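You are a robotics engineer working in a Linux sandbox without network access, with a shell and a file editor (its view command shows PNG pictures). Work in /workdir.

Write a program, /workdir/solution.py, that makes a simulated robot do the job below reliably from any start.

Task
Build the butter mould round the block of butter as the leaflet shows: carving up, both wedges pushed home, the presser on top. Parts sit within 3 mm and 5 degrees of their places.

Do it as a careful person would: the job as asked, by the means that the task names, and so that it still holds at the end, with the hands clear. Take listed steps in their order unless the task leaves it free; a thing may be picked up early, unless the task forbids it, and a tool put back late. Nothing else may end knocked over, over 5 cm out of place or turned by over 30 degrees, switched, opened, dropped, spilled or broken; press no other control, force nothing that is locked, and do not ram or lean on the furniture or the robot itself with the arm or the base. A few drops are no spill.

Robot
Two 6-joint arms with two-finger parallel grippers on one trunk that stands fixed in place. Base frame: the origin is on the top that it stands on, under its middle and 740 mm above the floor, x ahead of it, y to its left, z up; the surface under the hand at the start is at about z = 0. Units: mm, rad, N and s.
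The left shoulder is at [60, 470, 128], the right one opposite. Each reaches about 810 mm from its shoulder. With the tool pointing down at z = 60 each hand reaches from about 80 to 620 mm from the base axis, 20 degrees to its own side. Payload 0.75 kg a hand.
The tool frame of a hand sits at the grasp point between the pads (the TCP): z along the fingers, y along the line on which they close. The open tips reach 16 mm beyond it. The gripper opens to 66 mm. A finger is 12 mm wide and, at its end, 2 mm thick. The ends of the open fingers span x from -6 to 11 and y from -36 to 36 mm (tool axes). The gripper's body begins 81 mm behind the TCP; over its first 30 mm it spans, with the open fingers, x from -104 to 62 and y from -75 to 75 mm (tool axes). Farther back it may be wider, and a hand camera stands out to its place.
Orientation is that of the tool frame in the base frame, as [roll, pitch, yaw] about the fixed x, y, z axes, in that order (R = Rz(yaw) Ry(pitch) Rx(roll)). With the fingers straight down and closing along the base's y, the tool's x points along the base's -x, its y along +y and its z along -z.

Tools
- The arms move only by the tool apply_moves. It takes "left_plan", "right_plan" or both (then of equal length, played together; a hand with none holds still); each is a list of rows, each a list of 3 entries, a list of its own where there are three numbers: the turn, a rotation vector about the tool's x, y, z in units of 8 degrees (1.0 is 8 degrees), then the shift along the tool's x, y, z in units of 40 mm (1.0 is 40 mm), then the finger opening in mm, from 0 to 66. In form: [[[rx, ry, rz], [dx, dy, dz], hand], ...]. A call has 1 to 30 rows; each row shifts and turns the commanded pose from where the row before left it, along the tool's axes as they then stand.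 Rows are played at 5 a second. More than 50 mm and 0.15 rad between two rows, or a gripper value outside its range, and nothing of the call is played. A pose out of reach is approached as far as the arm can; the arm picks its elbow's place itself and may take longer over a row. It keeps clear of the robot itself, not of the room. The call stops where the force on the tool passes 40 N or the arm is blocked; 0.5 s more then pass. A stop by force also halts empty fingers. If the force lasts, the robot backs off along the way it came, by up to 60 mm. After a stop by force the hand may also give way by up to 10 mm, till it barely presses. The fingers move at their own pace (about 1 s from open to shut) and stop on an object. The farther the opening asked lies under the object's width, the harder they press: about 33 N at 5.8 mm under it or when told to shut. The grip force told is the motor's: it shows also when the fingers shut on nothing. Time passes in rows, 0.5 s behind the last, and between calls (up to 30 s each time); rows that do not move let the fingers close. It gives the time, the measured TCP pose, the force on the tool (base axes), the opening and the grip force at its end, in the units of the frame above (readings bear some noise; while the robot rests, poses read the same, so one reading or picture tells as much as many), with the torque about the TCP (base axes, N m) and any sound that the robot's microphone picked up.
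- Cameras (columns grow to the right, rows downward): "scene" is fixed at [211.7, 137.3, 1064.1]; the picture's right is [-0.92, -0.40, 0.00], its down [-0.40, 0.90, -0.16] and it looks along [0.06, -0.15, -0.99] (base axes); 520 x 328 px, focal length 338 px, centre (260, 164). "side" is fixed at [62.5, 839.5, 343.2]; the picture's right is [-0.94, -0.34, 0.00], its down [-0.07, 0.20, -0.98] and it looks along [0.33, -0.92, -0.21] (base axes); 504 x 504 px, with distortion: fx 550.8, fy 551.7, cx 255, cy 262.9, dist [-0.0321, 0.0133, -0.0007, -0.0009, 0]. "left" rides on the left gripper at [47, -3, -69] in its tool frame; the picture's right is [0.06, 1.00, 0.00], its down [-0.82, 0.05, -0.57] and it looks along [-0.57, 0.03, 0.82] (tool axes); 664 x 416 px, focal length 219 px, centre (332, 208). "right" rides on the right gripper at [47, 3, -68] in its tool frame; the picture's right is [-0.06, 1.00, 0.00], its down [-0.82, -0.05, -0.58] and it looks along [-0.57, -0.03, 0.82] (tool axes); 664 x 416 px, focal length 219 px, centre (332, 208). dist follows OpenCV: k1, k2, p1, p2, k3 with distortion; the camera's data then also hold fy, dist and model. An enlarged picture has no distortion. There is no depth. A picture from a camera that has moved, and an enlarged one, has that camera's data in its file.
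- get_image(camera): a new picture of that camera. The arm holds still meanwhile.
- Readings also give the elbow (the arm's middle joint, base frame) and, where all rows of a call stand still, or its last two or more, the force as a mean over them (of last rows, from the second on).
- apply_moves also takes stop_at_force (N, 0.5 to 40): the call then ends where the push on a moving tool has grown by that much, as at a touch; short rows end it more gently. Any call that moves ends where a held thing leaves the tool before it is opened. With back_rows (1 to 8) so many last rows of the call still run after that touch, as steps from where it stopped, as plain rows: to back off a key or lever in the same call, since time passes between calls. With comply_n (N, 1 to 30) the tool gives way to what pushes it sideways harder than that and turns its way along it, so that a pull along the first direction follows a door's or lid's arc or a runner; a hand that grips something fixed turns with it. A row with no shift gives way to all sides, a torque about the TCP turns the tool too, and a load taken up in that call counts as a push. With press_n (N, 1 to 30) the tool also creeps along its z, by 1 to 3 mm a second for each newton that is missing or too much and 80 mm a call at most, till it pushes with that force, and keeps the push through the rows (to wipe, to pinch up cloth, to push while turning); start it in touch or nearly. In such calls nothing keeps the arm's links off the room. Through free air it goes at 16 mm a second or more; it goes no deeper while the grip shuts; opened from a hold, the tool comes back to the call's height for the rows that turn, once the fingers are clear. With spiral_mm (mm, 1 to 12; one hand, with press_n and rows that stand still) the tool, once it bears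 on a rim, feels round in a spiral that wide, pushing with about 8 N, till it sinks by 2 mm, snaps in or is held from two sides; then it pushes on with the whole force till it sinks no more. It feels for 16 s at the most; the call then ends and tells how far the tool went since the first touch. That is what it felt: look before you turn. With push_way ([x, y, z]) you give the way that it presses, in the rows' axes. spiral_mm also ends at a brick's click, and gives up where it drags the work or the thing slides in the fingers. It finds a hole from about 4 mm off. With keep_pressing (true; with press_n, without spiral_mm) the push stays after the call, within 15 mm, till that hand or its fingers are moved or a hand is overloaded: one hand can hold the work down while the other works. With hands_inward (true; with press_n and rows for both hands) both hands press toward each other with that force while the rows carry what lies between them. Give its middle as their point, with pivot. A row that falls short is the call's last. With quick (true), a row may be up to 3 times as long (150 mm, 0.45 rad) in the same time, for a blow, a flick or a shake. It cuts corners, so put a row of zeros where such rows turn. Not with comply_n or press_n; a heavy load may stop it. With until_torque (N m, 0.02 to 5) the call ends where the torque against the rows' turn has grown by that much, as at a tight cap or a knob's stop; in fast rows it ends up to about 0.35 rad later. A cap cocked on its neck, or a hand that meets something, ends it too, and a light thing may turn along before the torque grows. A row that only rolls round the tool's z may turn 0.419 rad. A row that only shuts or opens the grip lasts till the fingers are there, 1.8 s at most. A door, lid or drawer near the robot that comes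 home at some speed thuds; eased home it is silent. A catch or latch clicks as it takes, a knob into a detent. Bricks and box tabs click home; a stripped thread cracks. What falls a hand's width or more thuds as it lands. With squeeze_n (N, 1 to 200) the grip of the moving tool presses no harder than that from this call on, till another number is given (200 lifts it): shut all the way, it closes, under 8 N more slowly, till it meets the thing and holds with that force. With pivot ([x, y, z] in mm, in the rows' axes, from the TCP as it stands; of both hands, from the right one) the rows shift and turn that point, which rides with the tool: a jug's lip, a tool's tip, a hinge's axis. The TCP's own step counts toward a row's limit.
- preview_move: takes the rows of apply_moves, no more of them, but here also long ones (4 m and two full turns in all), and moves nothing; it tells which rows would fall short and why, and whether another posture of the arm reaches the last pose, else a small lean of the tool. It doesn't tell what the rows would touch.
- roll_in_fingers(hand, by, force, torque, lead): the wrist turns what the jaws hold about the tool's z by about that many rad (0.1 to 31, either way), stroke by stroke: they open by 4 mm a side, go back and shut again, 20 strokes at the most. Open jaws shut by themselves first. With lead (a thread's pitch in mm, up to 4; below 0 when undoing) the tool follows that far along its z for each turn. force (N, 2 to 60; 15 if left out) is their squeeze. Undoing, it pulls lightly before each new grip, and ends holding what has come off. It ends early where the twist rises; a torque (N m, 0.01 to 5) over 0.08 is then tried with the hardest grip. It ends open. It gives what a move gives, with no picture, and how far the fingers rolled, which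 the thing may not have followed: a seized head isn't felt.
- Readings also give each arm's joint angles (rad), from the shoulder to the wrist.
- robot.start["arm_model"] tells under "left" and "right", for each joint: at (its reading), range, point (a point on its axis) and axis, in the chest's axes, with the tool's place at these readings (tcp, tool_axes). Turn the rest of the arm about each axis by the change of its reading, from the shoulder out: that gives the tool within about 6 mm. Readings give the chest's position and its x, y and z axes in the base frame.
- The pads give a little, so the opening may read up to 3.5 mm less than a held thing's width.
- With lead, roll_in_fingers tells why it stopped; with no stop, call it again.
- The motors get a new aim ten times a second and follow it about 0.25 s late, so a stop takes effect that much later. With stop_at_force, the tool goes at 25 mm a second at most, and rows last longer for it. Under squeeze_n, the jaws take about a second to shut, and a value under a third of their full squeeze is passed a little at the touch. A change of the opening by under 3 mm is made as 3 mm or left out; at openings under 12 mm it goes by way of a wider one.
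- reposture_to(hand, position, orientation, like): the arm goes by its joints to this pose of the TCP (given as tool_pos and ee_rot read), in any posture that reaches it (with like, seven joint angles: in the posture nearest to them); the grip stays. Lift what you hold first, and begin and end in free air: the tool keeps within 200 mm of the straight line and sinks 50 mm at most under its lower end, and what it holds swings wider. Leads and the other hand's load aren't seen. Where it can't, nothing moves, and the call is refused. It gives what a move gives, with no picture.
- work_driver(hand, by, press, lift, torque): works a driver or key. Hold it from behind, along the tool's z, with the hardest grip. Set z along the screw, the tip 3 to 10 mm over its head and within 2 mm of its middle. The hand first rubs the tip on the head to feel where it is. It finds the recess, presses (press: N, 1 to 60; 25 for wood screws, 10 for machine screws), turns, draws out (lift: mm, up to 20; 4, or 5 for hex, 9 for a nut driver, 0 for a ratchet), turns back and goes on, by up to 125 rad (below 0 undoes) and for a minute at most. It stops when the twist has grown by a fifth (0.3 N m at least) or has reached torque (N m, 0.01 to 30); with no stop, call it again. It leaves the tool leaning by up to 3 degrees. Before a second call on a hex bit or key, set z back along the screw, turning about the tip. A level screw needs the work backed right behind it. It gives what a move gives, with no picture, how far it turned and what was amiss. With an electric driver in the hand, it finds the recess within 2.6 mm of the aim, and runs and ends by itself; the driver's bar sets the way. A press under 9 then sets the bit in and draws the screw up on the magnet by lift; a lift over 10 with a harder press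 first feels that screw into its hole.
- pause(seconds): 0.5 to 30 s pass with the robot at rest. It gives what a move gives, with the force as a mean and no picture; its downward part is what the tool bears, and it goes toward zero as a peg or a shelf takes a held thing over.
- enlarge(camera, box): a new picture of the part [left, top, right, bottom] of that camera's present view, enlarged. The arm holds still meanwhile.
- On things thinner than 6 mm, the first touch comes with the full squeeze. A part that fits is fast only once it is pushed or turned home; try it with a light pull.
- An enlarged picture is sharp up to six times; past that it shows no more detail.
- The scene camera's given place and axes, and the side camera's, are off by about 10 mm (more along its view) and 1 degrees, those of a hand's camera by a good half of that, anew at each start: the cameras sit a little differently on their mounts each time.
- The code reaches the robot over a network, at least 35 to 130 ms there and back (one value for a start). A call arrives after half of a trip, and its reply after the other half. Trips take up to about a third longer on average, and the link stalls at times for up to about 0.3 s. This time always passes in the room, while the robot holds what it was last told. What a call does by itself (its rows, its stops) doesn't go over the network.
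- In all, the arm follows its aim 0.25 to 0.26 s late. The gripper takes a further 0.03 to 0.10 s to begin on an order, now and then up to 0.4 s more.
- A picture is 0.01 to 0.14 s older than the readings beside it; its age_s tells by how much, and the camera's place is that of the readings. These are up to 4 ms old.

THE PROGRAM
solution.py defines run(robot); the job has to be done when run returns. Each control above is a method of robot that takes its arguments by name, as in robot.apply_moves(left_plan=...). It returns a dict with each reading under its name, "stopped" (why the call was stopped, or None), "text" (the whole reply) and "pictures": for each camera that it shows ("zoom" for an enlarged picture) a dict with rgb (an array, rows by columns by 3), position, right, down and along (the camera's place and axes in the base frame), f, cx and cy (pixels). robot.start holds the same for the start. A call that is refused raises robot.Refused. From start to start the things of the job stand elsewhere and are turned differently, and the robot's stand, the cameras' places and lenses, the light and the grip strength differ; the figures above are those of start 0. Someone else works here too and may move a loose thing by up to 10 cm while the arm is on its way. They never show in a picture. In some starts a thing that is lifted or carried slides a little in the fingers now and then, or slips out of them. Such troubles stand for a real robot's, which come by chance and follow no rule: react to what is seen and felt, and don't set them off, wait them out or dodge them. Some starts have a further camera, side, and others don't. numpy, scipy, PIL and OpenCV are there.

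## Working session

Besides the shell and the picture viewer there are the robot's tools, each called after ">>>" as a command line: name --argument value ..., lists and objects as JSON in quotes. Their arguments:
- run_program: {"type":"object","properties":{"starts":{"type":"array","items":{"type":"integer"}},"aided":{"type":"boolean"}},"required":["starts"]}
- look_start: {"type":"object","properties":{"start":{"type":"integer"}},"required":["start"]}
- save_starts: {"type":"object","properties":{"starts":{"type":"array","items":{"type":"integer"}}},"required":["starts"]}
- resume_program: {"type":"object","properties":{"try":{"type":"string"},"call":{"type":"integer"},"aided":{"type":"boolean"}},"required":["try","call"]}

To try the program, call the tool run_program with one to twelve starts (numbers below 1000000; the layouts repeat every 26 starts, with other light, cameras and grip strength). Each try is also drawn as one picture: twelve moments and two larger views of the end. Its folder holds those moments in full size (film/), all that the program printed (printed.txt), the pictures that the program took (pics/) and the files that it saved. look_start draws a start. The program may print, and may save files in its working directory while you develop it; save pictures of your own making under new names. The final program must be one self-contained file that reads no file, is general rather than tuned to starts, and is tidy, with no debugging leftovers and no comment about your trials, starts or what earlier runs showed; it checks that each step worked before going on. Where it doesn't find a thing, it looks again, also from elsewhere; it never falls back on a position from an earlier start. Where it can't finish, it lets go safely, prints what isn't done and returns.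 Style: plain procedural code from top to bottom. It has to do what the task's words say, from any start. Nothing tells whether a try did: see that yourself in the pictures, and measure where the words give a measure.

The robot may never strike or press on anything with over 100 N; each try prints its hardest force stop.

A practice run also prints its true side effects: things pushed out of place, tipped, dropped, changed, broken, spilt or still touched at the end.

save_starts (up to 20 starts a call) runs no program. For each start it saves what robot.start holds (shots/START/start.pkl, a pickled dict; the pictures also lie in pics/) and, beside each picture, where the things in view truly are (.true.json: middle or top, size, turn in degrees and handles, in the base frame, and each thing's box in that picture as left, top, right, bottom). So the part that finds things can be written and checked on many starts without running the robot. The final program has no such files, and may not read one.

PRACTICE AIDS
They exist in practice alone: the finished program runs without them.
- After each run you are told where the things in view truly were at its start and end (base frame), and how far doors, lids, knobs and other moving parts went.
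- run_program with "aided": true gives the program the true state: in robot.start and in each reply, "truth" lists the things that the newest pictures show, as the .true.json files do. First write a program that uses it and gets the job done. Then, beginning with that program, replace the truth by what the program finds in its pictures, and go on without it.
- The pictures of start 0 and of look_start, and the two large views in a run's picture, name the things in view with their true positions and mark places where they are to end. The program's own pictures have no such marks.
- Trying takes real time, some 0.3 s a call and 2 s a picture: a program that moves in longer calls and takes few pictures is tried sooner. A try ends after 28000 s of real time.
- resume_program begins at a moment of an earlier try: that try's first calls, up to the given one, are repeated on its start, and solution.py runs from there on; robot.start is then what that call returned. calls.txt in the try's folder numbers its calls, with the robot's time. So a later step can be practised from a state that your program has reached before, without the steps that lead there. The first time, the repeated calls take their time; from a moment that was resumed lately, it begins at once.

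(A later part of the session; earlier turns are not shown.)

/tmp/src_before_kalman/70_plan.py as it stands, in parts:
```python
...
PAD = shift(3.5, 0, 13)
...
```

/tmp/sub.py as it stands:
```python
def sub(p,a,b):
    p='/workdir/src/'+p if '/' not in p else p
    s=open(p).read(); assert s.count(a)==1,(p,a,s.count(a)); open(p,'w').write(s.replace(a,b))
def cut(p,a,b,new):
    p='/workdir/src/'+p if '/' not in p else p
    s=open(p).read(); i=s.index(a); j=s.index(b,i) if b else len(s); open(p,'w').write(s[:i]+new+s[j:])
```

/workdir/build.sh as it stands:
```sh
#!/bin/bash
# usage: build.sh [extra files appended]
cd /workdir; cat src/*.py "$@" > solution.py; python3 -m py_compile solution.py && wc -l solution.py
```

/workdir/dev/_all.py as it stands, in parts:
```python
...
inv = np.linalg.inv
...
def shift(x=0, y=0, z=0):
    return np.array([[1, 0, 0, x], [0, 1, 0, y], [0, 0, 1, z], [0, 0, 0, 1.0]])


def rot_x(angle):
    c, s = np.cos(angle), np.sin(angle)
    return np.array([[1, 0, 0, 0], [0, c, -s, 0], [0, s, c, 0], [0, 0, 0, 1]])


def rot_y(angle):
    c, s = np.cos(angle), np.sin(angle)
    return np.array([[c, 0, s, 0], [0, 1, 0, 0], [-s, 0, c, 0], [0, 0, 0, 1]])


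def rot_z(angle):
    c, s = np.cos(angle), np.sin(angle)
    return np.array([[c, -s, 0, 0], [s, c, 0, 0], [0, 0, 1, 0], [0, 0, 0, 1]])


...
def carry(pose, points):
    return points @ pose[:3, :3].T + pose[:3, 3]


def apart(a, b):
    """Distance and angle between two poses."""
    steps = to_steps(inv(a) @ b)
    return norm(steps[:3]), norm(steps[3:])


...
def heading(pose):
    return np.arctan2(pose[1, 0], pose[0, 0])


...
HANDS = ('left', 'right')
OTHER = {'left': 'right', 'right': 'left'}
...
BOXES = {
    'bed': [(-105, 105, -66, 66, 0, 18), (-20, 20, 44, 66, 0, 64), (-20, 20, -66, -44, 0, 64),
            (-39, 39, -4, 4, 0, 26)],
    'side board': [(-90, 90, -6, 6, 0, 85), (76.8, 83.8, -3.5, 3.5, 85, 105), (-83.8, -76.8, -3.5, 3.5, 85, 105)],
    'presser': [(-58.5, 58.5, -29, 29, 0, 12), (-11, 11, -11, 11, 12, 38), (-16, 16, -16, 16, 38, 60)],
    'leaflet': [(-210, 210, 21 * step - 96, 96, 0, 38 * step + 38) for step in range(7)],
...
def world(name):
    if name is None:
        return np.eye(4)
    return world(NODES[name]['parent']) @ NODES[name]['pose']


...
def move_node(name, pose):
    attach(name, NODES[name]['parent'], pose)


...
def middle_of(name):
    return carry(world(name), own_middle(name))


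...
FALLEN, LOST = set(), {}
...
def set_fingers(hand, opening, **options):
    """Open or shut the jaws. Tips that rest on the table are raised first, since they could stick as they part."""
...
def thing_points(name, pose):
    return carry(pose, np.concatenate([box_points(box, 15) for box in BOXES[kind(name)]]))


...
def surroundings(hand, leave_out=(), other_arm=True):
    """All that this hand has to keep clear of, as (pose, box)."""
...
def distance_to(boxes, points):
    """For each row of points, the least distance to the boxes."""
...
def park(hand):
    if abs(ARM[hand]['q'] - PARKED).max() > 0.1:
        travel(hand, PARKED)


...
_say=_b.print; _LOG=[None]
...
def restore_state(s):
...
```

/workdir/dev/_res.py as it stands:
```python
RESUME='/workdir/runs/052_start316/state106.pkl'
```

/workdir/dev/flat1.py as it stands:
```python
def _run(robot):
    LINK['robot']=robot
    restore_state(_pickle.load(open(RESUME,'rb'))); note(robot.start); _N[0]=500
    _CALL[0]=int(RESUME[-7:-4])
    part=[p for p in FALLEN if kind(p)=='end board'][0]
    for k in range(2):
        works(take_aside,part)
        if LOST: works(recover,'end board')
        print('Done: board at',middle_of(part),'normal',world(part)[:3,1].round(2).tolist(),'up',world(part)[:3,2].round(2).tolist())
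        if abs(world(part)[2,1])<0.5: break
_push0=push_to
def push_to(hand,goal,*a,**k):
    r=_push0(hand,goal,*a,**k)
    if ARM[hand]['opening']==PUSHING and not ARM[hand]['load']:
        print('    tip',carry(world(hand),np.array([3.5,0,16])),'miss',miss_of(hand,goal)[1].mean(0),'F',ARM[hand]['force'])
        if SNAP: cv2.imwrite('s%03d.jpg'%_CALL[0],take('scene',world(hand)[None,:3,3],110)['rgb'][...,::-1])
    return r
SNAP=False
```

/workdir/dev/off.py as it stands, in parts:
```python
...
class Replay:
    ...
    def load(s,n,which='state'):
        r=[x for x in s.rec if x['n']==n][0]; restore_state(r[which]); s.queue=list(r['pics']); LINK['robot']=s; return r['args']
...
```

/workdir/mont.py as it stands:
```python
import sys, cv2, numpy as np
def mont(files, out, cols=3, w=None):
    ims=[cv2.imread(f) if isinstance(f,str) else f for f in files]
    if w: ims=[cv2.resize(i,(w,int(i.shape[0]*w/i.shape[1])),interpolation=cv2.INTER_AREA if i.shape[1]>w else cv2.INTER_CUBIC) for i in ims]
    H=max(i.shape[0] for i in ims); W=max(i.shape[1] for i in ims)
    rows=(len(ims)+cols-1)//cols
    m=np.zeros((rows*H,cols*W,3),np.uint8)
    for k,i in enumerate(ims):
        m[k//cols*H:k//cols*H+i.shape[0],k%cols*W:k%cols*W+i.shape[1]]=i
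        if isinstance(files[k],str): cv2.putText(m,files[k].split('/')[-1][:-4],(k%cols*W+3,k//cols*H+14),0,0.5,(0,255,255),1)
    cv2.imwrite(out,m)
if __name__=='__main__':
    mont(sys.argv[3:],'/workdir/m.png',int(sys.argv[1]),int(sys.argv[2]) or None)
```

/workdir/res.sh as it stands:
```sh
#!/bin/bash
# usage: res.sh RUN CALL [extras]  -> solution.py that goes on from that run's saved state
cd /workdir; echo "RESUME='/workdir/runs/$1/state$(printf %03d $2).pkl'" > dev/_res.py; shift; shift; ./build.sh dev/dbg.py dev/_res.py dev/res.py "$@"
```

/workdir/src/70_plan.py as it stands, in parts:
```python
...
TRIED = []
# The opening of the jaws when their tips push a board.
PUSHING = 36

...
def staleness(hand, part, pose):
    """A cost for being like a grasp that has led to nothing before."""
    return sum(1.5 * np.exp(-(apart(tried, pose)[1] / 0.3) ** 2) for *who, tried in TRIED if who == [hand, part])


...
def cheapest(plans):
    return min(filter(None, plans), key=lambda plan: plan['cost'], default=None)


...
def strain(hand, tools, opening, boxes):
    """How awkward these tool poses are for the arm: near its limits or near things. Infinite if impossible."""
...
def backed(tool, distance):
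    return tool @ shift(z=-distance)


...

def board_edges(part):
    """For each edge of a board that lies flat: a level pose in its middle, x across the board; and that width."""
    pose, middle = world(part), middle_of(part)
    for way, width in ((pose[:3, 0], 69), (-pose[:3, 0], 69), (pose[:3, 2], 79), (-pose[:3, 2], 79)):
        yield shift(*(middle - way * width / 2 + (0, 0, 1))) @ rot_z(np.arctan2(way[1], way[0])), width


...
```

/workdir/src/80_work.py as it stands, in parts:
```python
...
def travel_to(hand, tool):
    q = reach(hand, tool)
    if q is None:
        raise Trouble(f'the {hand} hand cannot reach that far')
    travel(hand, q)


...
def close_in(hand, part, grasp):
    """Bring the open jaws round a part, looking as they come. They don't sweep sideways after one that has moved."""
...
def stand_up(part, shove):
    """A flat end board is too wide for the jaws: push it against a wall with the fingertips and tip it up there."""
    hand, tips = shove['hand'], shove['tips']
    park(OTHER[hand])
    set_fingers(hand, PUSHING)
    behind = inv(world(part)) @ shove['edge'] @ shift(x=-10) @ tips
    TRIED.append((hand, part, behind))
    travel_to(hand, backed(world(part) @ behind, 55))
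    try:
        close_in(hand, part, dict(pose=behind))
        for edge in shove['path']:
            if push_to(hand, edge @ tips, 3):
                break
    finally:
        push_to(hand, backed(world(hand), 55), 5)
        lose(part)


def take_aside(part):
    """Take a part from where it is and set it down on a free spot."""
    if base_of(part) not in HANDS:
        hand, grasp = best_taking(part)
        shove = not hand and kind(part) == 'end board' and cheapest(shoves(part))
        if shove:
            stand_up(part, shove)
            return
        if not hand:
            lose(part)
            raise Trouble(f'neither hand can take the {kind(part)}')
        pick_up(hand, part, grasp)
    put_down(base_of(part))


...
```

View /workdir/m.png

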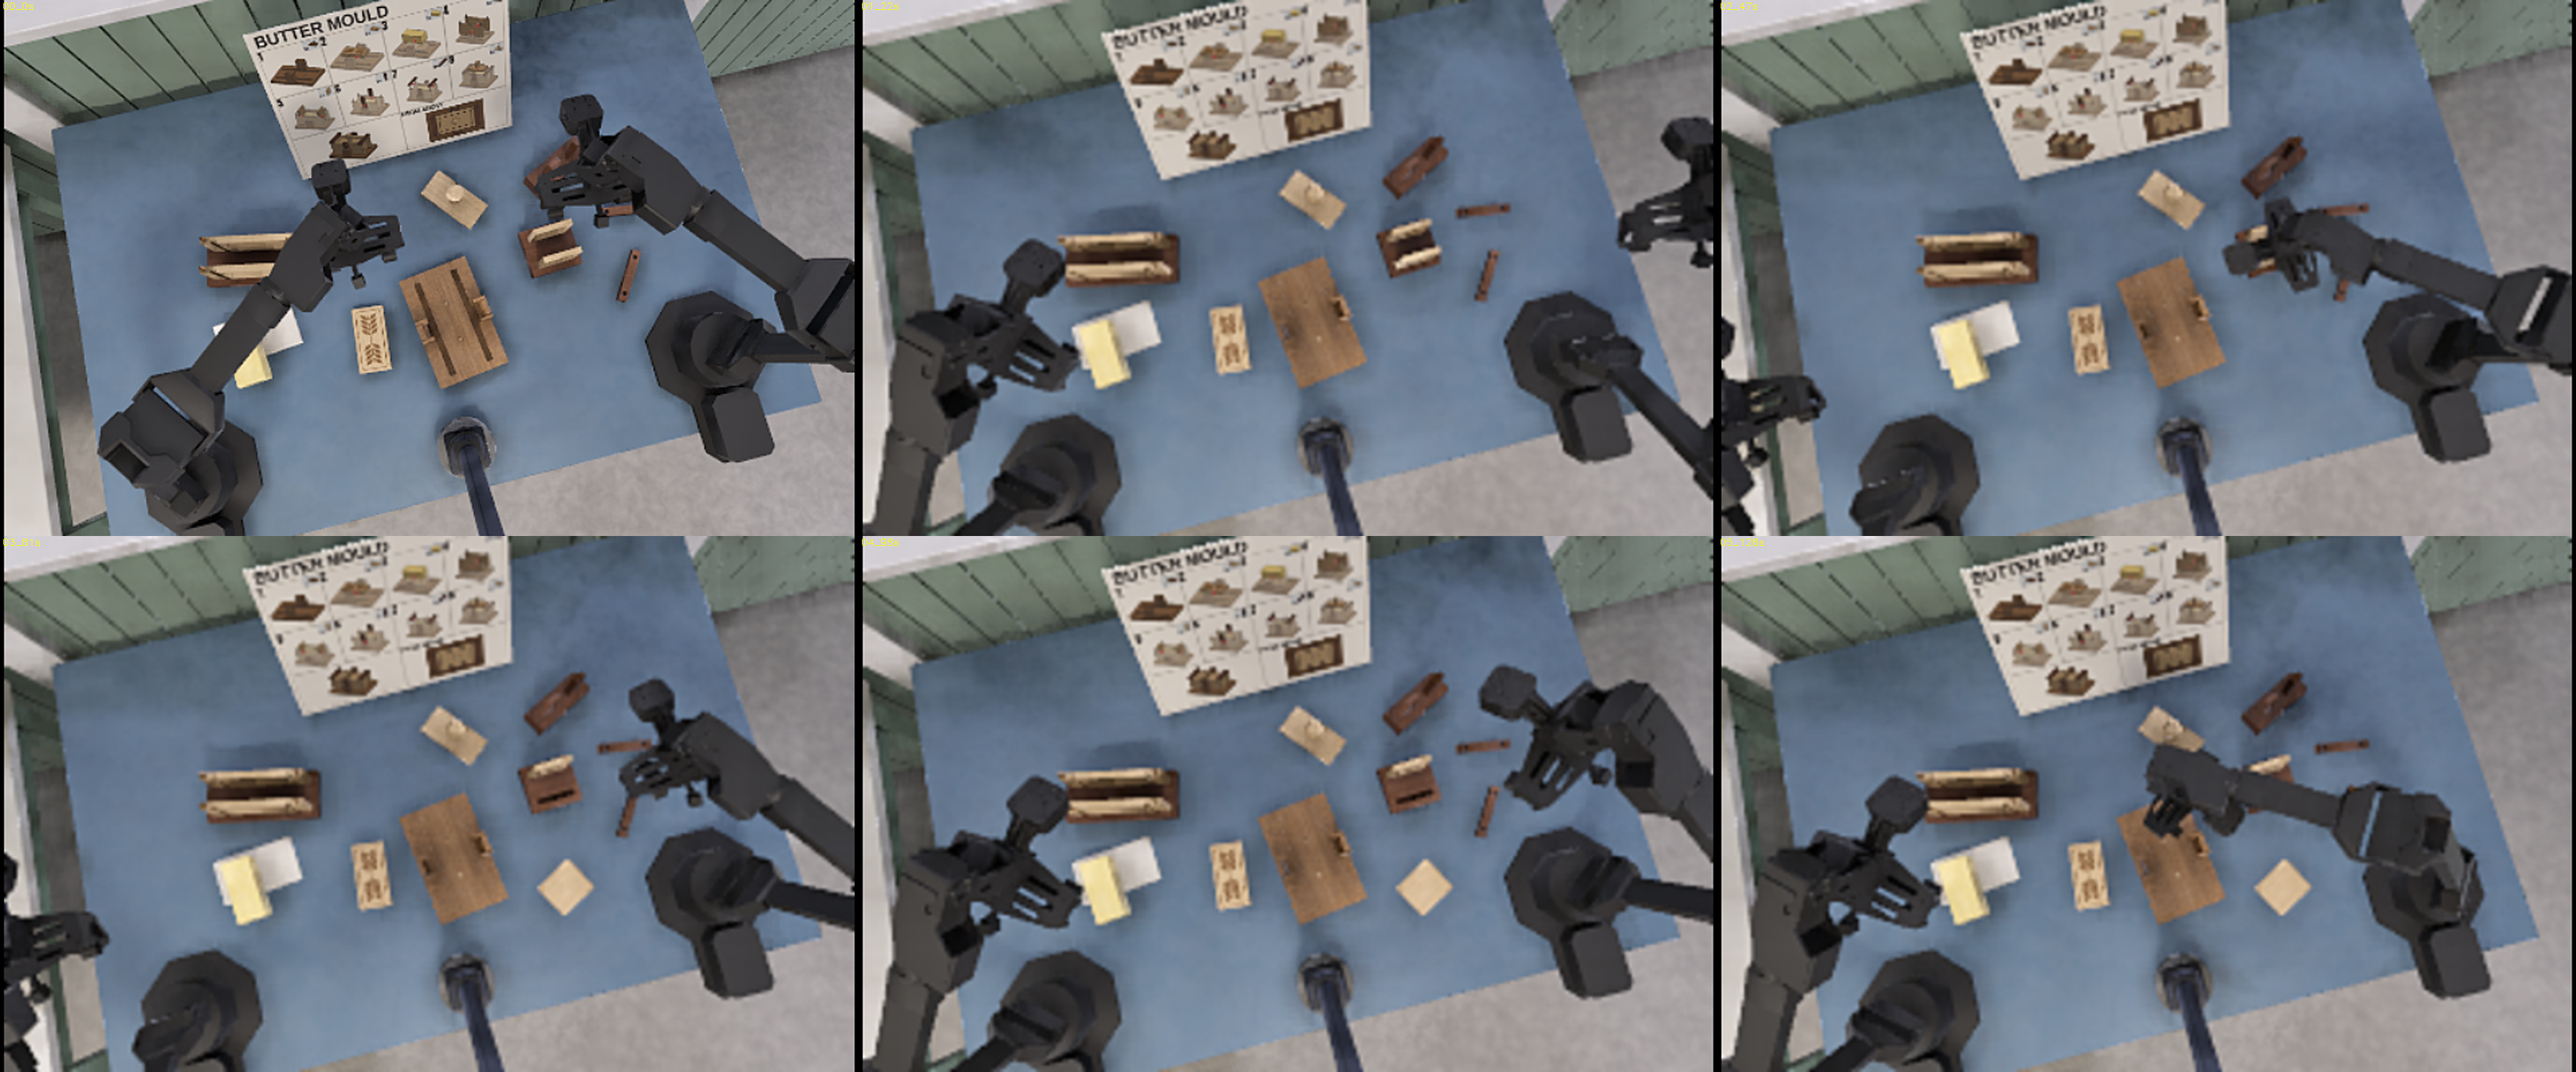

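```bash
cd /workdir; python3 - <<'E'
exec(open('/tmp/sub.py').read())
s=open('src/70_plan.py').read()
s=s[:s.index('def board_edges')]+'''def board_ways(part):
    """The four ways to push a board that lies flat: a level pose in its middle, and its length that way."""
    pose = world(part)
    for way, length in ((pose[:3, 0], 69), (-pose[:3, 0], 69), (pose[:3, 2], 79), (-pose[:3, 2], 79)):
        yield shift(*middle_of(part)) @ rot_z(np.arctan2(way[1], way[0])), length


def walls():
    """The sides of the heavier things: the thing, a pose at the foot of the side with x inward, and half its width."""
    for name, quarter in itertools.product(('bed', 'long rack', 'short rack'), range(4)):
        depth, half = np.roll(BOXES[name][0][1:4:2], quarter)
        yield name, world(name) @ rot_z(quarter * np.pi / 2) @ shift(x=-depth), half


def steering(start, length, wall, half):
    """A curve on which a pushed board keeps to the fingertips and ends square against a wall. Empty if none does."""
    (x, y, z), turn = (inv(wall) @ start)[:3, 3], heading(inv(wall) @ start)
    run, slope = -x - length / 2, np.tan(turn)
    skew = np.clip(y + run * slope / 2, 20 - half, half - 20) - (y + run * slope / 2)
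    if abs(turn) > 0.9 or run < -5 or abs(skew) > 0.15 * run + 5:
        return []
    return [wall @ shift(x + run * t, y + run * slope * (t - t * t / 2) + skew * t, z)
            @ rot_z(np.arctan(slope * (1 - t))) for t in np.linspace(0, 1, int(run / 25) + 3)]


def tipping(length):
    """The way of a board's edge as it is tipped up against a wall, which gives a little to keep it pressed."""
    turn = np.linspace(0, 1.6, 12)
    radius = length - 2 * turn
    return [shift(x, 0, z) for x, z in zip(length + 4 + 8 * np.minimum(turn, 1) - radius * np.cos(turn)
                                           - 4 * np.sin(turn), radius * np.sin(turn) + 6 * np.cos(turn) - 6)]


def shoves(part):
    """The ways to push a flat board to a wall. If it lies on the table it is then tipped up, else it drops there."""
    for (start, length), (name, wall, half) in itertools.product(board_ways(part), walls()):
        curve, points = steering(start, length, wall, half), carry(inv(start), thing_points(part, world(part)))
        if not curve:
            continue
        swept = [carry(pose, points) for pose in [*curve, curve[-1] @ shift(z=5 - start[2, 3])]]
        if distance_to(surroundings(None, [part, name], False), np.array(swept)).min() < -4:
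            continue
        path = [pose @ shift(x=-length / 2, z=1) for pose in [start @ shift(x=-12), *curve]]
        path += [path[-1] @ step for step in tipping(length) if start[2, 3] < 9]
        for hand, lean, flip in itertools.product(HANDS, (0.35, 0.55), (0, np.pi)):
            tools = [pose @ rot_y(-lean) @ rot_x(np.pi) @ shift(x=-5, z=-3) @ rot_z(flip) @ inv(PAD) for pose in path]
            cost = strain(hand, [backed(tools[0], 55), *tools, backed(tools[-1], 55)], PUSHING,
                          surroundings(hand, [part], False))
            if cost < np.inf:
                cost += sum(apart(start, curve[-1]) / np.array([60, 0.5]))
                yield dict(hand=hand, tools=tools, cost=cost + staleness(hand, part, inv(world(part)) @ tools[0]))
'''
open('src/70_plan.py','w').write(s.replace('PUSHING = 36','PUSHING = 50'))
cut('src/80_work.py','''    hand, tips = shove['hand'], shove['tips']''','''    finally:
        push_to(hand, backed(world(hand), 55), 5)''','''    hand, tools = shove['hand'], shove['tools']
    behind = inv(world(part)) @ tools[0]
    TRIED.append((hand, part, behind))
    park(OTHER[hand])
    set_fingers(hand, PUSHING)
    travel_to(hand, backed(tools[0], 55))
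    try:
        close_in(hand, part, dict(pose=behind))
        for tool in tools[1:]:
            if push_to(hand, tool, 3):
                break
''')
E
grep -n "^def stand_up" -A20 src/80_work.py; ./mkall.sh >/dev/null 2>&1; cat > /tmp/c2.py <<'E'
exec(open('/workdir/dev/off.py').read())
def show(part):
    s=sorted(shoves(part),key=lambda s:s['cost']); _say(middle_of(part),len(s))
    for x in s[:3]: _say('  ',x['hand'],'%.1f'%x['cost'],x['tools'][0][:3,3],x['tools'][-1][:3,3],len(x['tools']),x['tools'][0][:3,0].round(2))
restore_state(pickle.load(open('runs/052_start316/state106.pkl','rb'))); show('end board 1')
move_node('end board 1',shift(217,-170,5)@rot_z(np.radians(39))@rot_x(np.pi/2)@shift(z=-39.5)); show('end board 1')
restore_state(pickle.load(open('runs/063_start208811/state473.pkl','rb'))); move_node('end board 2',LOST['end board 2']); show('end board 2')
E
python3 /tmp/c2.py
```

```text
293:def stand_up(part, shove):
294-    """A flat end board is too wide for the jaws: push it against a wall with the fingertips and tip it up there."""
295-    hand, tools = shove['hand'], shove['tools']
296-    behind = inv(world(part)) @ tools[0]
297-    TRIED.append((hand, part, behind))
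298-    park(OTHER[hand])
299-    set_fingers(hand, PUSHING)
300-    travel_to(hand, backed(tools[0], 55))
301-    try:
302-        close_in(hand, part, dict(pose=behind))
303-        for tool in tools[1:]:
304-            if push_to(hand, tool, 3):
305-                break
306-    finally:
307-        push_to(hand, backed(world(hand), 55), 5)
308-        lose(part)
309-
310-
311-def take_aside(part):
312-    """Take a part from where it is and set it down on a free spot."""
313-    if base_of(part) not in HANDS:
[ 117.5 -218.2    5.2] 0
[ 217. -170.    5.] 0
[344.2 -69.   27.1] 0
```

```bash
cd /workdir && python3 - <<'E'
exec(open('/tmp/sub.py').read())
s=open('src/70_plan.py').read()
s=s[:s.index('def shoves')]+'''def shoves(part, to_wall):
    """The ways to push a flat board: to a wall, where it is then tipped up, or else only to a free spot."""
    for start, length in board_ways(part):
        spots = [(None, start @ shift(x=run + length / 2, z=-start[2, 3]) @ rot_z(bend * run), np.inf)
                 for run in (25, 50, 80, 120) for bend in (-0.007, 0, 0.007)]
        for name, wall, half in walls() if to_wall else spots:
            curve = steering(start, length, wall, half)
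            places = [pose @ inv(start) @ world(part) for pose in curve]
            places += [shift(z=5 - start[2, 3]) @ place for place in places[-1:]]
            swept = np.array([thing_points(part, place) for place in places])
            if not curve or distance_to(surroundings(None, [part, name], False), swept).min() < -4:
                continue
            path = [pose @ shift(x=-length / 2, z=1) for pose in [start @ shift(x=-12), *curve]]
            path += [path[-1] @ step for step in tipping(length) if to_wall]
            for hand, lean, flip in itertools.product(HANDS, (0.35, 0.55), (0, np.pi)):
                tips = rot_y(-lean) @ rot_x(np.pi) @ shift(x=-5, z=-3) @ rot_z(flip) @ inv(PAD)
                tools = [pose @ tips for pose in path]
                cost = strain(hand, [backed(tools[0], 55), *tools, backed(tools[-1], 55)], PUSHING,
                              surroundings(hand, [part], False))
                if cost < np.inf:
                    cost += sum(apart(start, curve[-1]) / np.array([60, 0.5]))
                    cost += staleness(hand, part, inv(world(part)) @ tools[0])
                    yield dict(hand=hand, tools=tools, end=places[-1], cost=cost)


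def plan_shove(part):
    """The next push for a flat board: straight to a wall if it lies on the table, or to where it then can be."""
    here, plans = world(part), list(shoves(part, True)) if middle_of(part)[2] < 9 else []
    for shove in list(shoves(part, False)):
        move_node(part, shove['end'])
        plans.append(dict(shove, cost=shove['cost'] + 3 + min([20] + [then['cost'] for then in shoves(part, True)])))
    move_node(part, here)
    return cheapest(plans)
'''
open('src/70_plan.py','w').write(s)
sub('src/80_work.py',"cheapest(shoves(part))","plan_shove(part)")
E
./mkall.sh >/dev/null 2>&1; sed -i 's/^    s=sorted.*/    t=time.time(); s=[x for x in [plan_shove(part)] if x]; _say(middle_of(part),len(s),"%.1fs"%(time.time()-t))/' /tmp/c2.py; python3 /tmp/c2.py; sed -i 's/for k in range(2)/for k in range(3)/; s/^SNAP=False/SNAP=True/' dev/flat1.py; ./res.sh 052_start316 106 dev/flat1.py
```

```text
[ 117.5 -218.2    5.2] 1 1.6s
   right 7.9 [  88.9 -167.3   20.7] [ 129.5 -259.1   20.7] 6 [-0.5  0.8 -0.3]
[ 217. -170.    5.] 1 1.5s
   right 23.4 [ 175.5 -203.6   20.5] [ 204.3 -180.3   20.5] 5 [-0.7 -0.6 -0.3]
[344.2 -69.   27.1] 0 0.2s
2428 solution.py
```

>>> resume_program --try "052_start316" --call 106

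```text
start 316: the program crashed; ended at 183 s after 7 calls; force stops 0; side effects: none; picture: runs/065_start316/film.png
truly, at the start (base frame, mm): butter mould bed middle [220.0, -32.0, 32.0], turned -172.0 degrees; carved wheat plate middle [224.0, 122.0, 8.0], turned 175.0 degrees; block of cold butter middle [252.0, 345.0, 28.0], turned -174.0 degrees; grooved side board middle [389.0, 290.0, 61.0], turned -101.0 degrees; grooved side board middle [440.0, 280.0, 61.0], turned -101.0 degrees; end board middle [284.0, -243.0, 48.0], turned 3.0 degrees; end board middle [336.0, -240.0, 48.0], turned 3.0 degrees; wedge middle [443.0, -267.0, 57.0], turned -62.0 degrees; tie bar middle [348.0, -400.0, 8.0], turned 172.0 degrees; wedge middle [472.0, -322.0, 57.0], turned -62.0 degrees; tie bar middle [226.0, -372.0, 8.0], turned 57.0 degrees; presser middle [446.0, -91.0, 30.0], turned 40.0 degrees; short drying block middle [310.0, -241.0, 12.0], turned -87.0 degrees; wedge block middle [458.0, -295.0, 18.0], turned -62.0 degrees; long drying block middle [415.0, 285.0, 12.0], turned -101.0 degrees; butter slab middle [283.0, 326.0, 3.0], turned -84.0 degrees
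truly, at the end (base frame, mm): butter mould bed middle [220.0, -32.0, 32.0], turned -172.0 degrees; carved wheat plate middle [224.0, 122.0, 8.0], turned 175.0 degrees; block of cold butter middle [252.0, 345.0, 28.0], turned -174.0 degrees; grooved side board middle [389.0, 290.0, 61.0], turned -101.0 degrees; grooved side board middle [440.0, 280.0, 61.0], turned -101.0 degrees; end board middle [119.0, -220.0, 5.0], turned -61.0 degrees; end board middle [335.0, -240.0, 48.0], turned 3.0 degrees; wedge middle [443.0, -267.0, 57.0], turned -62.0 degrees; tie bar middle [348.0, -400.0, 8.0], turned 172.0 degrees; wedge middle [472.0, -322.0, 57.0], turned -62.0 degrees; tie bar middle [226.0, -372.0, 8.0], turned 57.0 degrees; presser middle [446.0, -91.0, 30.0], turned 40.0 degrees; short drying block middle [309.0, -241.0, 12.0], turned -87.0 degrees; butter slab middle [283.0, 326.0, 3.0], turned -84.0 degrees; wedge block middle [458.0, -295.0, 18.0], turned -62.0 degrees; long drying block middle [415.0, 285.0, 12.0], turned -101.0 degrees
real 12 s, cpu 2 s seated 0 looks 501
Traceback (most recent call last):
  File "solution.py", line 2127, in stand_up
    close_in(hand, part, dict(pose=behind))
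    ~~~~~~~~^^^^^^^^^^^^^^^^^^^^^^^^^^^^^^^
  File "solution.py", line 1859, in close_in
    go_to(hand, goal)
    ~~~~~^^^^^^^^^^^^
  File "solution.py", line 684, in go_to
    stopped = push_to(hand, goal, mm)
  File "solution.py", line 2426, in push_to
    if SNAP: cv2.imwrite('s%03d.jpg'%_CALL[0],take('scene',world(hand)[None,:3,3],110)['rgb'][...,::-1])
                                              ~~~~^^^^^^^^^^^^^^^^^^^^^^^^^^^^^^^^^^^^
  File "solution.py", line 920, in take
    box = zoom_box(WHOLE[camera], points, margin)
                   ~~~~~^^^^^^^^
KeyError: 'scene'

During handling of the above exception, another exception occurred:

Traceback (most recent call last):
  File "solution.py", line 2393, in run
    try: _run(_Robot(robot))
         ~~~~^^^^^^^^^^^^^^^
  File "solution.py", line 2417, in _run
    works(take_aside,part)
    ~~~~~^^^^^^^^^^^^^^^^^
  File "solution.py", line 2228, in works
    action(*arguments)
    ~~~~~~^^^^^^^^^^^^
  File "solution.py", line 2142, in take_aside
    stand_up(part, shove)
    ~~~~~~~~^^^^^^^^^^^^^
  File "solution.py", line 2132, in stand_up
    push_to(hand, backed(world(hand), 55), 5)
    ~~~~~~~^^^^^^^^^^^^^^^^^^^^^^^^^^^^^^^^^^
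  File "solution.py", line 2426, in push_to
    if SNAP: cv2.imwrite('s%03d.jpg'%_CALL[0],take('scene',world(hand)[None,:3,3],110)['rgb'][...,::-1])
                                              ~~~~^^^^^^^^^^^^^^^^^^^^^^^^^^^^^^^^^^^^
  File "solution.py", line 920, in take
    box = zoom_box(WHOLE[camera], points, margin)
                   ~~~~~^^^^^^^^
KeyError: 'scene'
```

```bash
cd /workdir && sed -i "s/take('scene',world(hand)\[None,:3,3\],110)/take(hand)/" dev/flat1.py; ./res.sh 052_start316 106 dev/flat1.py
```

```text
2428 solution.py
```

>>> resume_program --try "052_start316" --call 106

```text
start 316: the program ran to its end; ended at 505 s after 248 calls; force stops 0; side effects: none; picture: runs/066_start316/film.png
truly, at the start (base frame, mm): butter mould bed middle [220.0, -32.0, 32.0], turned -172.0 degrees; carved wheat plate middle [224.0, 122.0, 8.0], turned 175.0 degrees; block of cold butter middle [252.0, 345.0, 28.0], turned -174.0 degrees; grooved side board middle [389.0, 290.0, 61.0], turned -101.0 degrees; grooved side board middle [440.0, 280.0, 61.0], turned -101.0 degrees; end board middle [284.0, -243.0, 48.0], turned 3.0 degrees; end board middle [336.0, -240.0, 48.0], turned 3.0 degrees; wedge middle [443.0, -267.0, 57.0], turned -62.0 degrees; tie bar middle [348.0, -400.0, 8.0], turned 172.0 degrees; wedge middle [472.0, -322.0, 57.0], turned -62.0 degrees; tie bar middle [226.0, -372.0, 8.0], turned 57.0 degrees; presser middle [446.0, -91.0, 30.0], turned 40.0 degrees; short drying block middle [310.0, -241.0, 12.0], turned -87.0 degrees; wedge block middle [458.0, -295.0, 18.0], turned -62.0 degrees; long drying block middle [415.0, 285.0, 12.0], turned -101.0 degrees; butter slab middle [283.0, 326.0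, 3.0], turned -84.0 degrees
truly, at the end (base frame, mm): butter mould bed middle [220.0, -32.0, 32.0], turned -172.0 degrees; carved wheat plate middle [224.0, 122.0, 8.0], turned 175.0 degrees; block of cold butter middle [252.0, 345.0, 28.0], turned -174.0 degrees; grooved side board middle [389.0, 290.0, 61.0], turned -101.0 degrees; grooved side board middle [440.0, 280.0, 61.0], turned -101.0 degrees; end board middle [230.0, -259.0, 5.0], turned 6.0 degrees; end board middle [339.0, -238.0, 48.0], turned 5.0 degrees; wedge middle [443.0, -267.0, 57.0], turned -62.0 degrees; tie bar middle [348.0, -400.0, 8.0], turned 172.0 degrees; wedge middle [472.0, -322.0, 57.0], turned -62.0 degrees; tie bar middle [226.0, -372.0, 8.0], turned 57.0 degrees; presser middle [446.0, -91.0, 30.0], turned 40.0 degrees; butter slab middle [283.0, 326.0, 3.0], turned -84.0 degrees; long drying block middle [415.0, 285.0, 12.0], turned -101.0 degrees; short drying block middle [313.0, -241.0, 12.0], turned -85.0 degrees; wedge block middle [458.0, -295.0, 18.0], turned -62.0 degrees
[ WARN:0@12.967] global loadsave.cpp:1063 imwrite_ Unsupported depth image for selected encoder is fallbacked to CV_8U.
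c184 Done: board at [ 176.1 -272.5    5.2] normal [0.0, -0.0, -1.0] up [-0.97, 0.26, -0.0]
c281 Done: board at [ 231.1 -281.8    5.2] normal [-0.0, 0.0, 1.0] up [-0.99, -0.1, -0.0]
c354 Done: board at [ 228.3 -256.2    5.4] normal [-0.01, -0.0, 1.0] up [-0.99, -0.11, -0.01]
real 289 s, cpu 54 s seated 0 looks 509
```

```bash
cd /workdir; ls runs/066_start316; cat runs/066_start316/log.txt | tail -80; cat runs/066_start316/printed.txt | tail -30
```

```text
calls.txt
d500.jpg
d501.jpg
d502.jpg
d503.jpg
d504.jpg
d505.jpg
d506.jpg
d507.jpg
d508.jpg
film
film.png
locate160.pkl
locate184.pkl
locate256.pkl
locate281.pkl
locate330.pkl
locate354.pkl
log.txt
looks.pkl
pics
printed.txt
s112.jpg
s115.jpg
s118.jpg
s120.jpg
s122.jpg
s124.jpg
s126.jpg
s128.jpg
s130.jpg
s132.jpg
s189.jpg
s192.jpg
s195.jpg
s197.jpg
s199.jpg
s201.jpg
s203.jpg
s205.jpg
s207.jpg
s209.jpg
s211.jpg
s213.jpg
s215.jpg
s217.jpg
s219.jpg
s221.jpg
s223.jpg
s225.jpg
s227.jpg
s229.jpg
s285.jpg
s287.jpg
s290.jpg
s293.jpg
s295.jpg
s297.jpg
s299.jpg
s301.jpg
s303.jpg
solution.py
state133.pkl
state230.pkl
state304.pkl
  look500 c111  0.96 v0.96 r[1.0 1.3 -0.5|-0.1 0.1 -0.1] go
    tip [  85.1 -163.9   25.3] miss [-0.7 -0.2  0.4] F [-0.4  0.5  1.7]
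  look501 c114  0.98 v0.98 go 0.8+0
    tip [  87.2 -167.7   10.7] miss [-0.9  0.7 -0.5] F [-0.3  0.7  1.5]
  look502 c117  0.98 v0.98 go 1.2-0
    tip [  87.6 -170.     3.7] miss [-1.7  0.5 -0.6] F [-0.7  0.5  1.6]
    tip [  90.1 -171.4    4. ] miss [ 0.7 -0.8 -0.3] F [-0.3  0.3  1.4]
    tip [  95.8 -180.1    4.7] miss [-0.1 -0.3  0.2] F [ 0.6  4.1 -1.6]
    tip [ 104.5 -203.8    4.9] miss [ 1.1 -1.   0.4] F [ 0.3  3.8 -1.4]
    tip [ 111.6 -224.2    5. ] miss [ 0.5 -0.7  0.5] F [-0.2  4.2 -2. ]
    tip [ 120.3 -242.8    5.3] miss [ 0.3 -0.3  0.8] F [ 1.2  2.8 -1.8]
    tip [ 131.9 -260.3    5.5] miss [ 0.3 -0.6  1. ] F [-0.7  3.3 -0.9]
    tip [ 113.4 -257.7   57. ] miss [ 0.5 -1.7  0.1] F [ 1.2  0.6 -2.2]
LOSTAT end board 1 [136.7 -253.8 5.3|29.4 -110.9 -110.4] from [281.2 -240.7 8.0|-0.0 0.0 -86.9]
SEARCH scene camera 2 missing [] ('leaflet', '[652.9 -22.9 -0.0|0.0 -0.0 -88.4]') ('slab', '[279.7 325.6 -0.0|-0.0 -0.0 -84.1]')
LOCATE c160 end board 1 0.93 3 [ 176.1 -272.3    5.6] yaw -105 tilt 90 z 0..11 6s
LOCATE c184 end board 1 0.92 4 [ 176.1 -272.5    5.2] yaw 75 tilt 90 z 0..10 6s
Done: board at [ 176.1 -272.5    5.2] normal [0.0, -0.0, -1.0] up [-0.97, 0.26, -0.0]
  look503 c188  0.96 v0.96 r[1.2 1.9 -1.1|-0.1 -0.1 -0.2] go 1.8-1 1.1-0 0.5+0 1.5+0 0.9+1 0.6+1 0.8+1 1.8+0
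    tip [ 114.3 -256.6   26.1] miss [-0.5  0.9  1.6] F [0.3 0.6 1.9]
  look504 c191  0.98 v0.98 go 1.1+2
    tip [ 119.4 -258.1   10.9] miss [-0.4  0.5  0.2] F [-0.8  0.8  1.6]
  look505 c194  0.98 v0.98 go 0.8+0
    tip [ 121.4 -258.9    4.7] miss [-0.7  0.4  0.7] F [-1.1  0.1  1.1]
    tip [ 133.  -260.8    4.8] miss [-0.4  0.1  0.2] F [-1.2  3.  -2.6]
    tip [ 148.5 -266.1    4.9] miss [-0.5  0.5  0.4] F [-0.5  3.9 -1.7]
    tip [ 165.7 -270.7    4.9] miss [0.7 0.2 0.4] F [ 0.1  2.7 -0.4]
    tip [ 181.3 -274.     3.9] miss [-0.  -0.6 -0.6] F [-0.1  2.1 -1.5]
    tip [ 184.5 -274.5    3.3] miss [-0.8 -1.3 -1.2] F [-2.2 -1.2  1.3]
    tip [ 187.3 -275.1   15. ] miss [ 0.3 -2.  -0.9] F [ 0.4 -0.2 -2.5]
    tip [ 189.9 -274.4   26.2] miss [-0.5 -1.5 -0.6] F [-1.3  1.  -3.1]
    tip [ 194.5 -274.8   36.4] miss [-0.8 -2.2 -0.5] F [-0.6  0.1 -2.9]
    tip [ 200.7 -274.1   45.1] miss [-1.  -1.9 -1.2] F [-0.5  1.3 -2.5]
    tip [ 208.4 -273.1   53.8] miss [-1.1 -1.3 -0.8] F [-0.8  0.5 -2.3]
    tip [ 217.8 -272.2   63. ] miss [-0.7 -0.9  1.5] F [-0.6 -0.4 -2.2]
    tip [ 227.5 -272.5   66.2] miss [-0.9 -1.7 -0.9] F [-1.6 -1.6 -1. ]
    tip [ 236.8 -272.9   70. ] miss [-1.3 -2.7 -1.3] F [-1.5 -2.  -1.1]
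    tip [ 247.4 -272.    72.8] miss [-1.1 -2.3 -1.1] F [-1.6 -2.2 -0.5]
    tip [ 259.3 -270.7   74. ] miss [-0.1 -1.7 -0.7] F [-1.8 -1.2 -0.1]
    tip [ 270.1 -269.9   73.4] miss [-0.3 -1.5 -0.7] F [-3.2 -2.2 -0.1]
    tip [ 251.  -273.2  124. ] miss [-0.3 -2.2 -1.1] F [ 0.8 -0.2 -3.1]
LOSTAT end board 1 [214.6 -284.1 4.8|-75.8 -58.3 58.0] from [281.2 -240.7 8.0|-0.0 0.0 -86.9]
LOCATE c256 end board 1 0.92 3 [ 231.  -281.6    6. ] yaw 96 tilt 90 z 0..12 5s
LOCATE c281 end board 1 0.93 4 [ 231.1 -281.8    5.2] yaw -84 tilt 90 z 0..10 5s
Done: board at [ 231.1 -281.8    5.2] normal [-0.0, 0.0, 1.0] up [-0.99, -0.1, -0.0]
  look506 c284  0.89 v0.94 r[-0.5 0.1 -0.7|0.1 -0.1 -0.1] go 0.9+1 0.4+0 1.0+0 1.0+0 0.6-1 1.6-1 2.1-1 1.6-1 2.4-1 2.2-1 1.8-1 1.2+1 1.9-1 3.1-1 2.6-1 1.7-1 1.5-1 2.4-1
    tip [ 235.9 -339.6   25.4] miss [-1.3  0.8 -0.2] F [0.6 0.1 2.2]
    tip [ 236.6 -340.9   23.9] miss [-0.6 -0.4 -1.7] F [ 0.  -0.8  0.7]
  look507 c289  0.93 v0.96 go 1.6-0 0.9-2
    tip [ 237.4 -335.3   10.6] miss [ 0.9 -0.1 -0.8] F [0.9 0.2 2.4]
  look508 c292  0.93 v0.95 go 1.0-1
    tip [ 236.8 -332.7    4. ] miss [ 0.5  0.1 -0.7] F [ 0.9 -0.4  3.3]
    tip [ 234.2 -320.8    2.8] miss [-0.9 -0.  -1.6] F [-2.4 -2.2  0. ]
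    tip [ 234.  -312.4    2.7] miss [-0.2  0.1 -1.8] F [-2.2 -2.6  0.3]
    tip [ 232.8 -303.7    3.2] miss [-0.6  0.5 -1.2] F [-2.2 -0.7  1. ]
    tip [ 231.2 -296.6    2.6] miss [-1.3 -0.6 -1.8] F [-1.7 -1.8  0.5]
    tip [ 231.7 -316.    51.4] miss [-1.7 -1.  -3. ] F [ 0.6  0.6 -2. ]
LOSTAT end board 1 [270.6 -277.9 5.3|71.8 -65.0 -65.2] from [281.2 -240.7 8.0|-0.0 0.0 -86.9]
LOCATE c330 end board 1 0.77 3 [ 228.2 -256.3    5.6] yaw 96 tilt 90 z 0..11 6s
LOCATE c354 end board 1 0.94 4 [ 228.3 -256.2    5.4] yaw -84 tilt 90 z 0..11 6s
Done: board at [ 228.3 -256.2    5.4] normal [-0.01, -0.0, 1.0] up [-0.99, -0.11, -0.01]
[ WARN:0@12.967] global loadsave.cpp:1063 imwrite_ Unsupported depth image for selected encoder is fallbacked to CV_8U.
c184 Done: board at [ 176.1 -272.5    5.2] normal [0.0, -0.0, -1.0] up [-0.97, 0.26, -0.0]
c281 Done: board at [ 231.1 -281.8    5.2] normal [-0.0, 0.0, 1.0] up [-0.99, -0.1, -0.0]
c354 Done: board at [ 228.3 -256.2    5.4] normal [-0.01, -0.0, 1.0] up [-0.99, -0.11, -0.01]
real 289 s, cpu 54 s seated 0 looks 509
```

```bash
cd /workdir; diff -u bak/src_062/70_plan.py src/70_plan.py; diff -u bak/src_062/80_work.py src/80_work.py; cat dev/flat1.py; wc -l src/*
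```

```text
--- bak/src_062/70_plan.py	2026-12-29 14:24:07.163573066 +0000
+++ src/70_plan.py	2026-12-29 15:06:35.725267504 +0000
@@ -31,6 +31,8 @@
 SEATED = {}
 # The grasps that have been tried: (hand, part, the tool's pose in the part's axes).
 TRIED = []
+# The opening of the jaws when their tips push a board.
+PUSHING = 50
 
 
 def free_seats(sort):
@@ -284,3 +286,71 @@
             best = (doubt, q)
     NODES.update(kept)
     return best[1]
+
+
+def board_ways(part):
+    """The four ways to push a board that lies flat: a level pose in its middle, and its length that way."""
+    pose = world(part)
+    for way, length in ((pose[:3, 0], 69), (-pose[:3, 0], 69), (pose[:3, 2], 79), (-pose[:3, 2], 79)):
+        yield shift(*middle_of(part)) @ rot_z(np.arctan2(way[1], way[0])), length
+
+
+def walls():
+    """The sides of the heavier things: the thing, a pose at the foot of the side with x inward, and half its width."""
+    for name, quarter in itertools.product(('bed', 'long rack', 'short rack'), range(4)):
+        depth, half = np.roll(BOXES[name][0][1:4:2], quarter)
+        yield name, world(name) @ rot_z(quarter * np.pi / 2) @ shift(x=-depth), half
+
+
+def steering(start, length, wall, half):
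+    """A curve on which a pushed board keeps to the fingertips and ends square against a wall. Empty if none does."""
+    (x, y, z), turn = (inv(wall) @ start)[:3, 3], heading(inv(wall) @ start)
+    run, slope = -x - length / 2, np.tan(turn)
+    skew = np.clip(y + run * slope / 2, 20 - half, half - 20) - (y + run * slope / 2)
+    if abs(turn) > 0.9 or run < -5 or abs(skew) > 0.15 * run + 5:
+        return []
+    return [wall @ shift(x + run * t, y + run * slope * (t - t * t / 2) + skew * t, z)
+            @ rot_z(np.arctan(slope * (1 - t))) for t in np.linspace(0, 1, int(run / 25) + 3)]
+
+
+def tipping(length):
+    """The way of a board's edge as it is tipped up against a wall, which gives a little to keep it pressed."""
+    turn = np.linspace(0, 1.6, 12)
+    radius = length - 2 * turn
+    return [shift(x, 0, z) for x, z in zip(length + 4 + 8 * np.minimum(turn, 1) - radius * np.cos(turn)
+                                           - 4 * np.sin(turn), radius * np.sin(turn) + 6 * np.cos(turn) - 6)]
+
+
+def shoves(part, to_wall):
+    """The ways to push a flat board: to a wall, where it is then tipped up, or else only to a free spot."""
+    for start, length in board_ways(part):
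+        spots = [(None, start @ shift(x=run + length / 2, z=-start[2, 3]) @ rot_z(bend * run), np.inf)
+                 for run in (25, 50, 80, 120) for bend in (-0.007, 0, 0.007)]
+        for name, wall, half in walls() if to_wall else spots:
+            curve = steering(start, length, wall, half)
+            places = [pose @ inv(start) @ world(part) for pose in curve]
+            places += [shift(z=5 - start[2, 3]) @ place for place in places[-1:]]
+            swept = np.array([thing_points(part, place) for place in places])
+            if not curve or distance_to(surroundings(None, [part, name], False), swept).min() < -4:
+                continue
+            path = [pose @ shift(x=-length / 2, z=1) for pose in [start @ shift(x=-12), *curve]]
+            path += [path[-1] @ step for step in tipping(length) if to_wall]
+            for hand, lean, flip in itertools.product(HANDS, (0.35, 0.55), (0, np.pi)):
+                tips = rot_y(-lean) @ rot_x(np.pi) @ shift(x=-5, z=-3) @ rot_z(flip) @ inv(PAD)
+                tools = [pose @ tips for pose in path]
+                cost = strain(hand, [backed(tools[0], 55), *tools, backed(tools[-1], 55)], PUSHING,
+                              surroundings(hand, [part], False))
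+                if cost < np.inf:
+                    cost += sum(apart(start, curve[-1]) / np.array([60, 0.5]))
+                    cost += staleness(hand, part, inv(world(part)) @ tools[0])
+                    yield dict(hand=hand, tools=tools, end=places[-1], cost=cost)
+
+
+def plan_shove(part):
+    """The next push for a flat board: straight to a wall if it lies on the table, or to where it then can be."""
+    here, plans = world(part), list(shoves(part, True)) if middle_of(part)[2] < 9 else []
+    for shove in list(shoves(part, False)):
+        move_node(part, shove['end'])
+        plans.append(dict(shove, cost=shove['cost'] + 3 + min([20] + [then['cost'] for then in shoves(part, True)])))
+    move_node(part, here)
+    return cheapest(plans)
--- bak/src_062/80_work.py	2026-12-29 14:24:07.163209496 +0000
+++ src/80_work.py	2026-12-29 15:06:35.725779054 +0000
@@ -290,10 +290,32 @@
         lose(part)
 
 
+def stand_up(part, shove):
+    """A flat end board is too wide for the jaws: push it against a wall with the fingertips and tip it up there."""
+    hand, tools = shove['hand'], shove['tools']
+    behind = inv(world(part)) @ tools[0]
+    TRIED.append((hand, part, behind))
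+    park(OTHER[hand])
+    set_fingers(hand, PUSHING)
+    travel_to(hand, backed(tools[0], 55))
+    try:
+        close_in(hand, part, dict(pose=behind))
+        for tool in tools[1:]:
+            if push_to(hand, tool, 3):
+                break
+    finally:
+        push_to(hand, backed(world(hand), 55), 5)
+        lose(part)
+
+
 def take_aside(part):
     """Take a part from where it is and set it down on a free spot."""
     if base_of(part) not in HANDS:
         hand, grasp = best_taking(part)
+        shove = not hand and kind(part) == 'end board' and plan_shove(part)
+        if shove:
+            stand_up(part, shove)
+            return
         if not hand:
             lose(part)
             raise Trouble(f'neither hand can take the {kind(part)}')
def _run(robot):
    LINK['robot']=robot
    restore_state(_pickle.load(open(RESUME,'rb'))); note(robot.start); _N[0]=500
    _CALL[0]=int(RESUME[-7:-4])
    part=[p for p in FALLEN if kind(p)=='end board'][0]
    for k in range(3):
        works(take_aside,part)
        if LOST: works(recover,'end board')
        print('Done: board at',middle_of(part),'normal',world(part)[:3,1].round(2).tolist(),'up',world(part)[:3,2].round(2).tolist())
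        if abs(world(part)[2,1])<0.5: break
_push0=push_to
def push_to(hand,goal,*a,**k):
    r=_push0(hand,goal,*a,**k)
    if ARM[hand]['opening']==PUSHING and not ARM[hand]['load']:
        print('    tip',carry(world(hand),np.array([3.5,0,16])),'miss',miss_of(hand,goal)[1].mean(0),'F',ARM[hand]['force'])
        if SNAP: cv2.imwrite('s%03d.jpg'%_CALL[0],take(hand)['rgb'][...,::-1])
    return r
SNAP=True
   120 src/10_base.py
   189 src/20_shapes.py
   208 src/30_vision.py
   350 src/40_motion.py
   225 src/50_look.py
   377 src/60_survey.py
   356 src/70_plan.py
   431 src/80_work.py
  2256 total
```

```bash
cd /workdir; R=runs/066_start316; python3 mont.py 3 560 $R/s197.jpg $R/s203.jpg $R/s205.jpg $R/s207.jpg $R/s209.jpg $R/s211.jpg $R/s213.jpg $R/s215.jpg $R/s219.jpg
```

```text
(no output)
```

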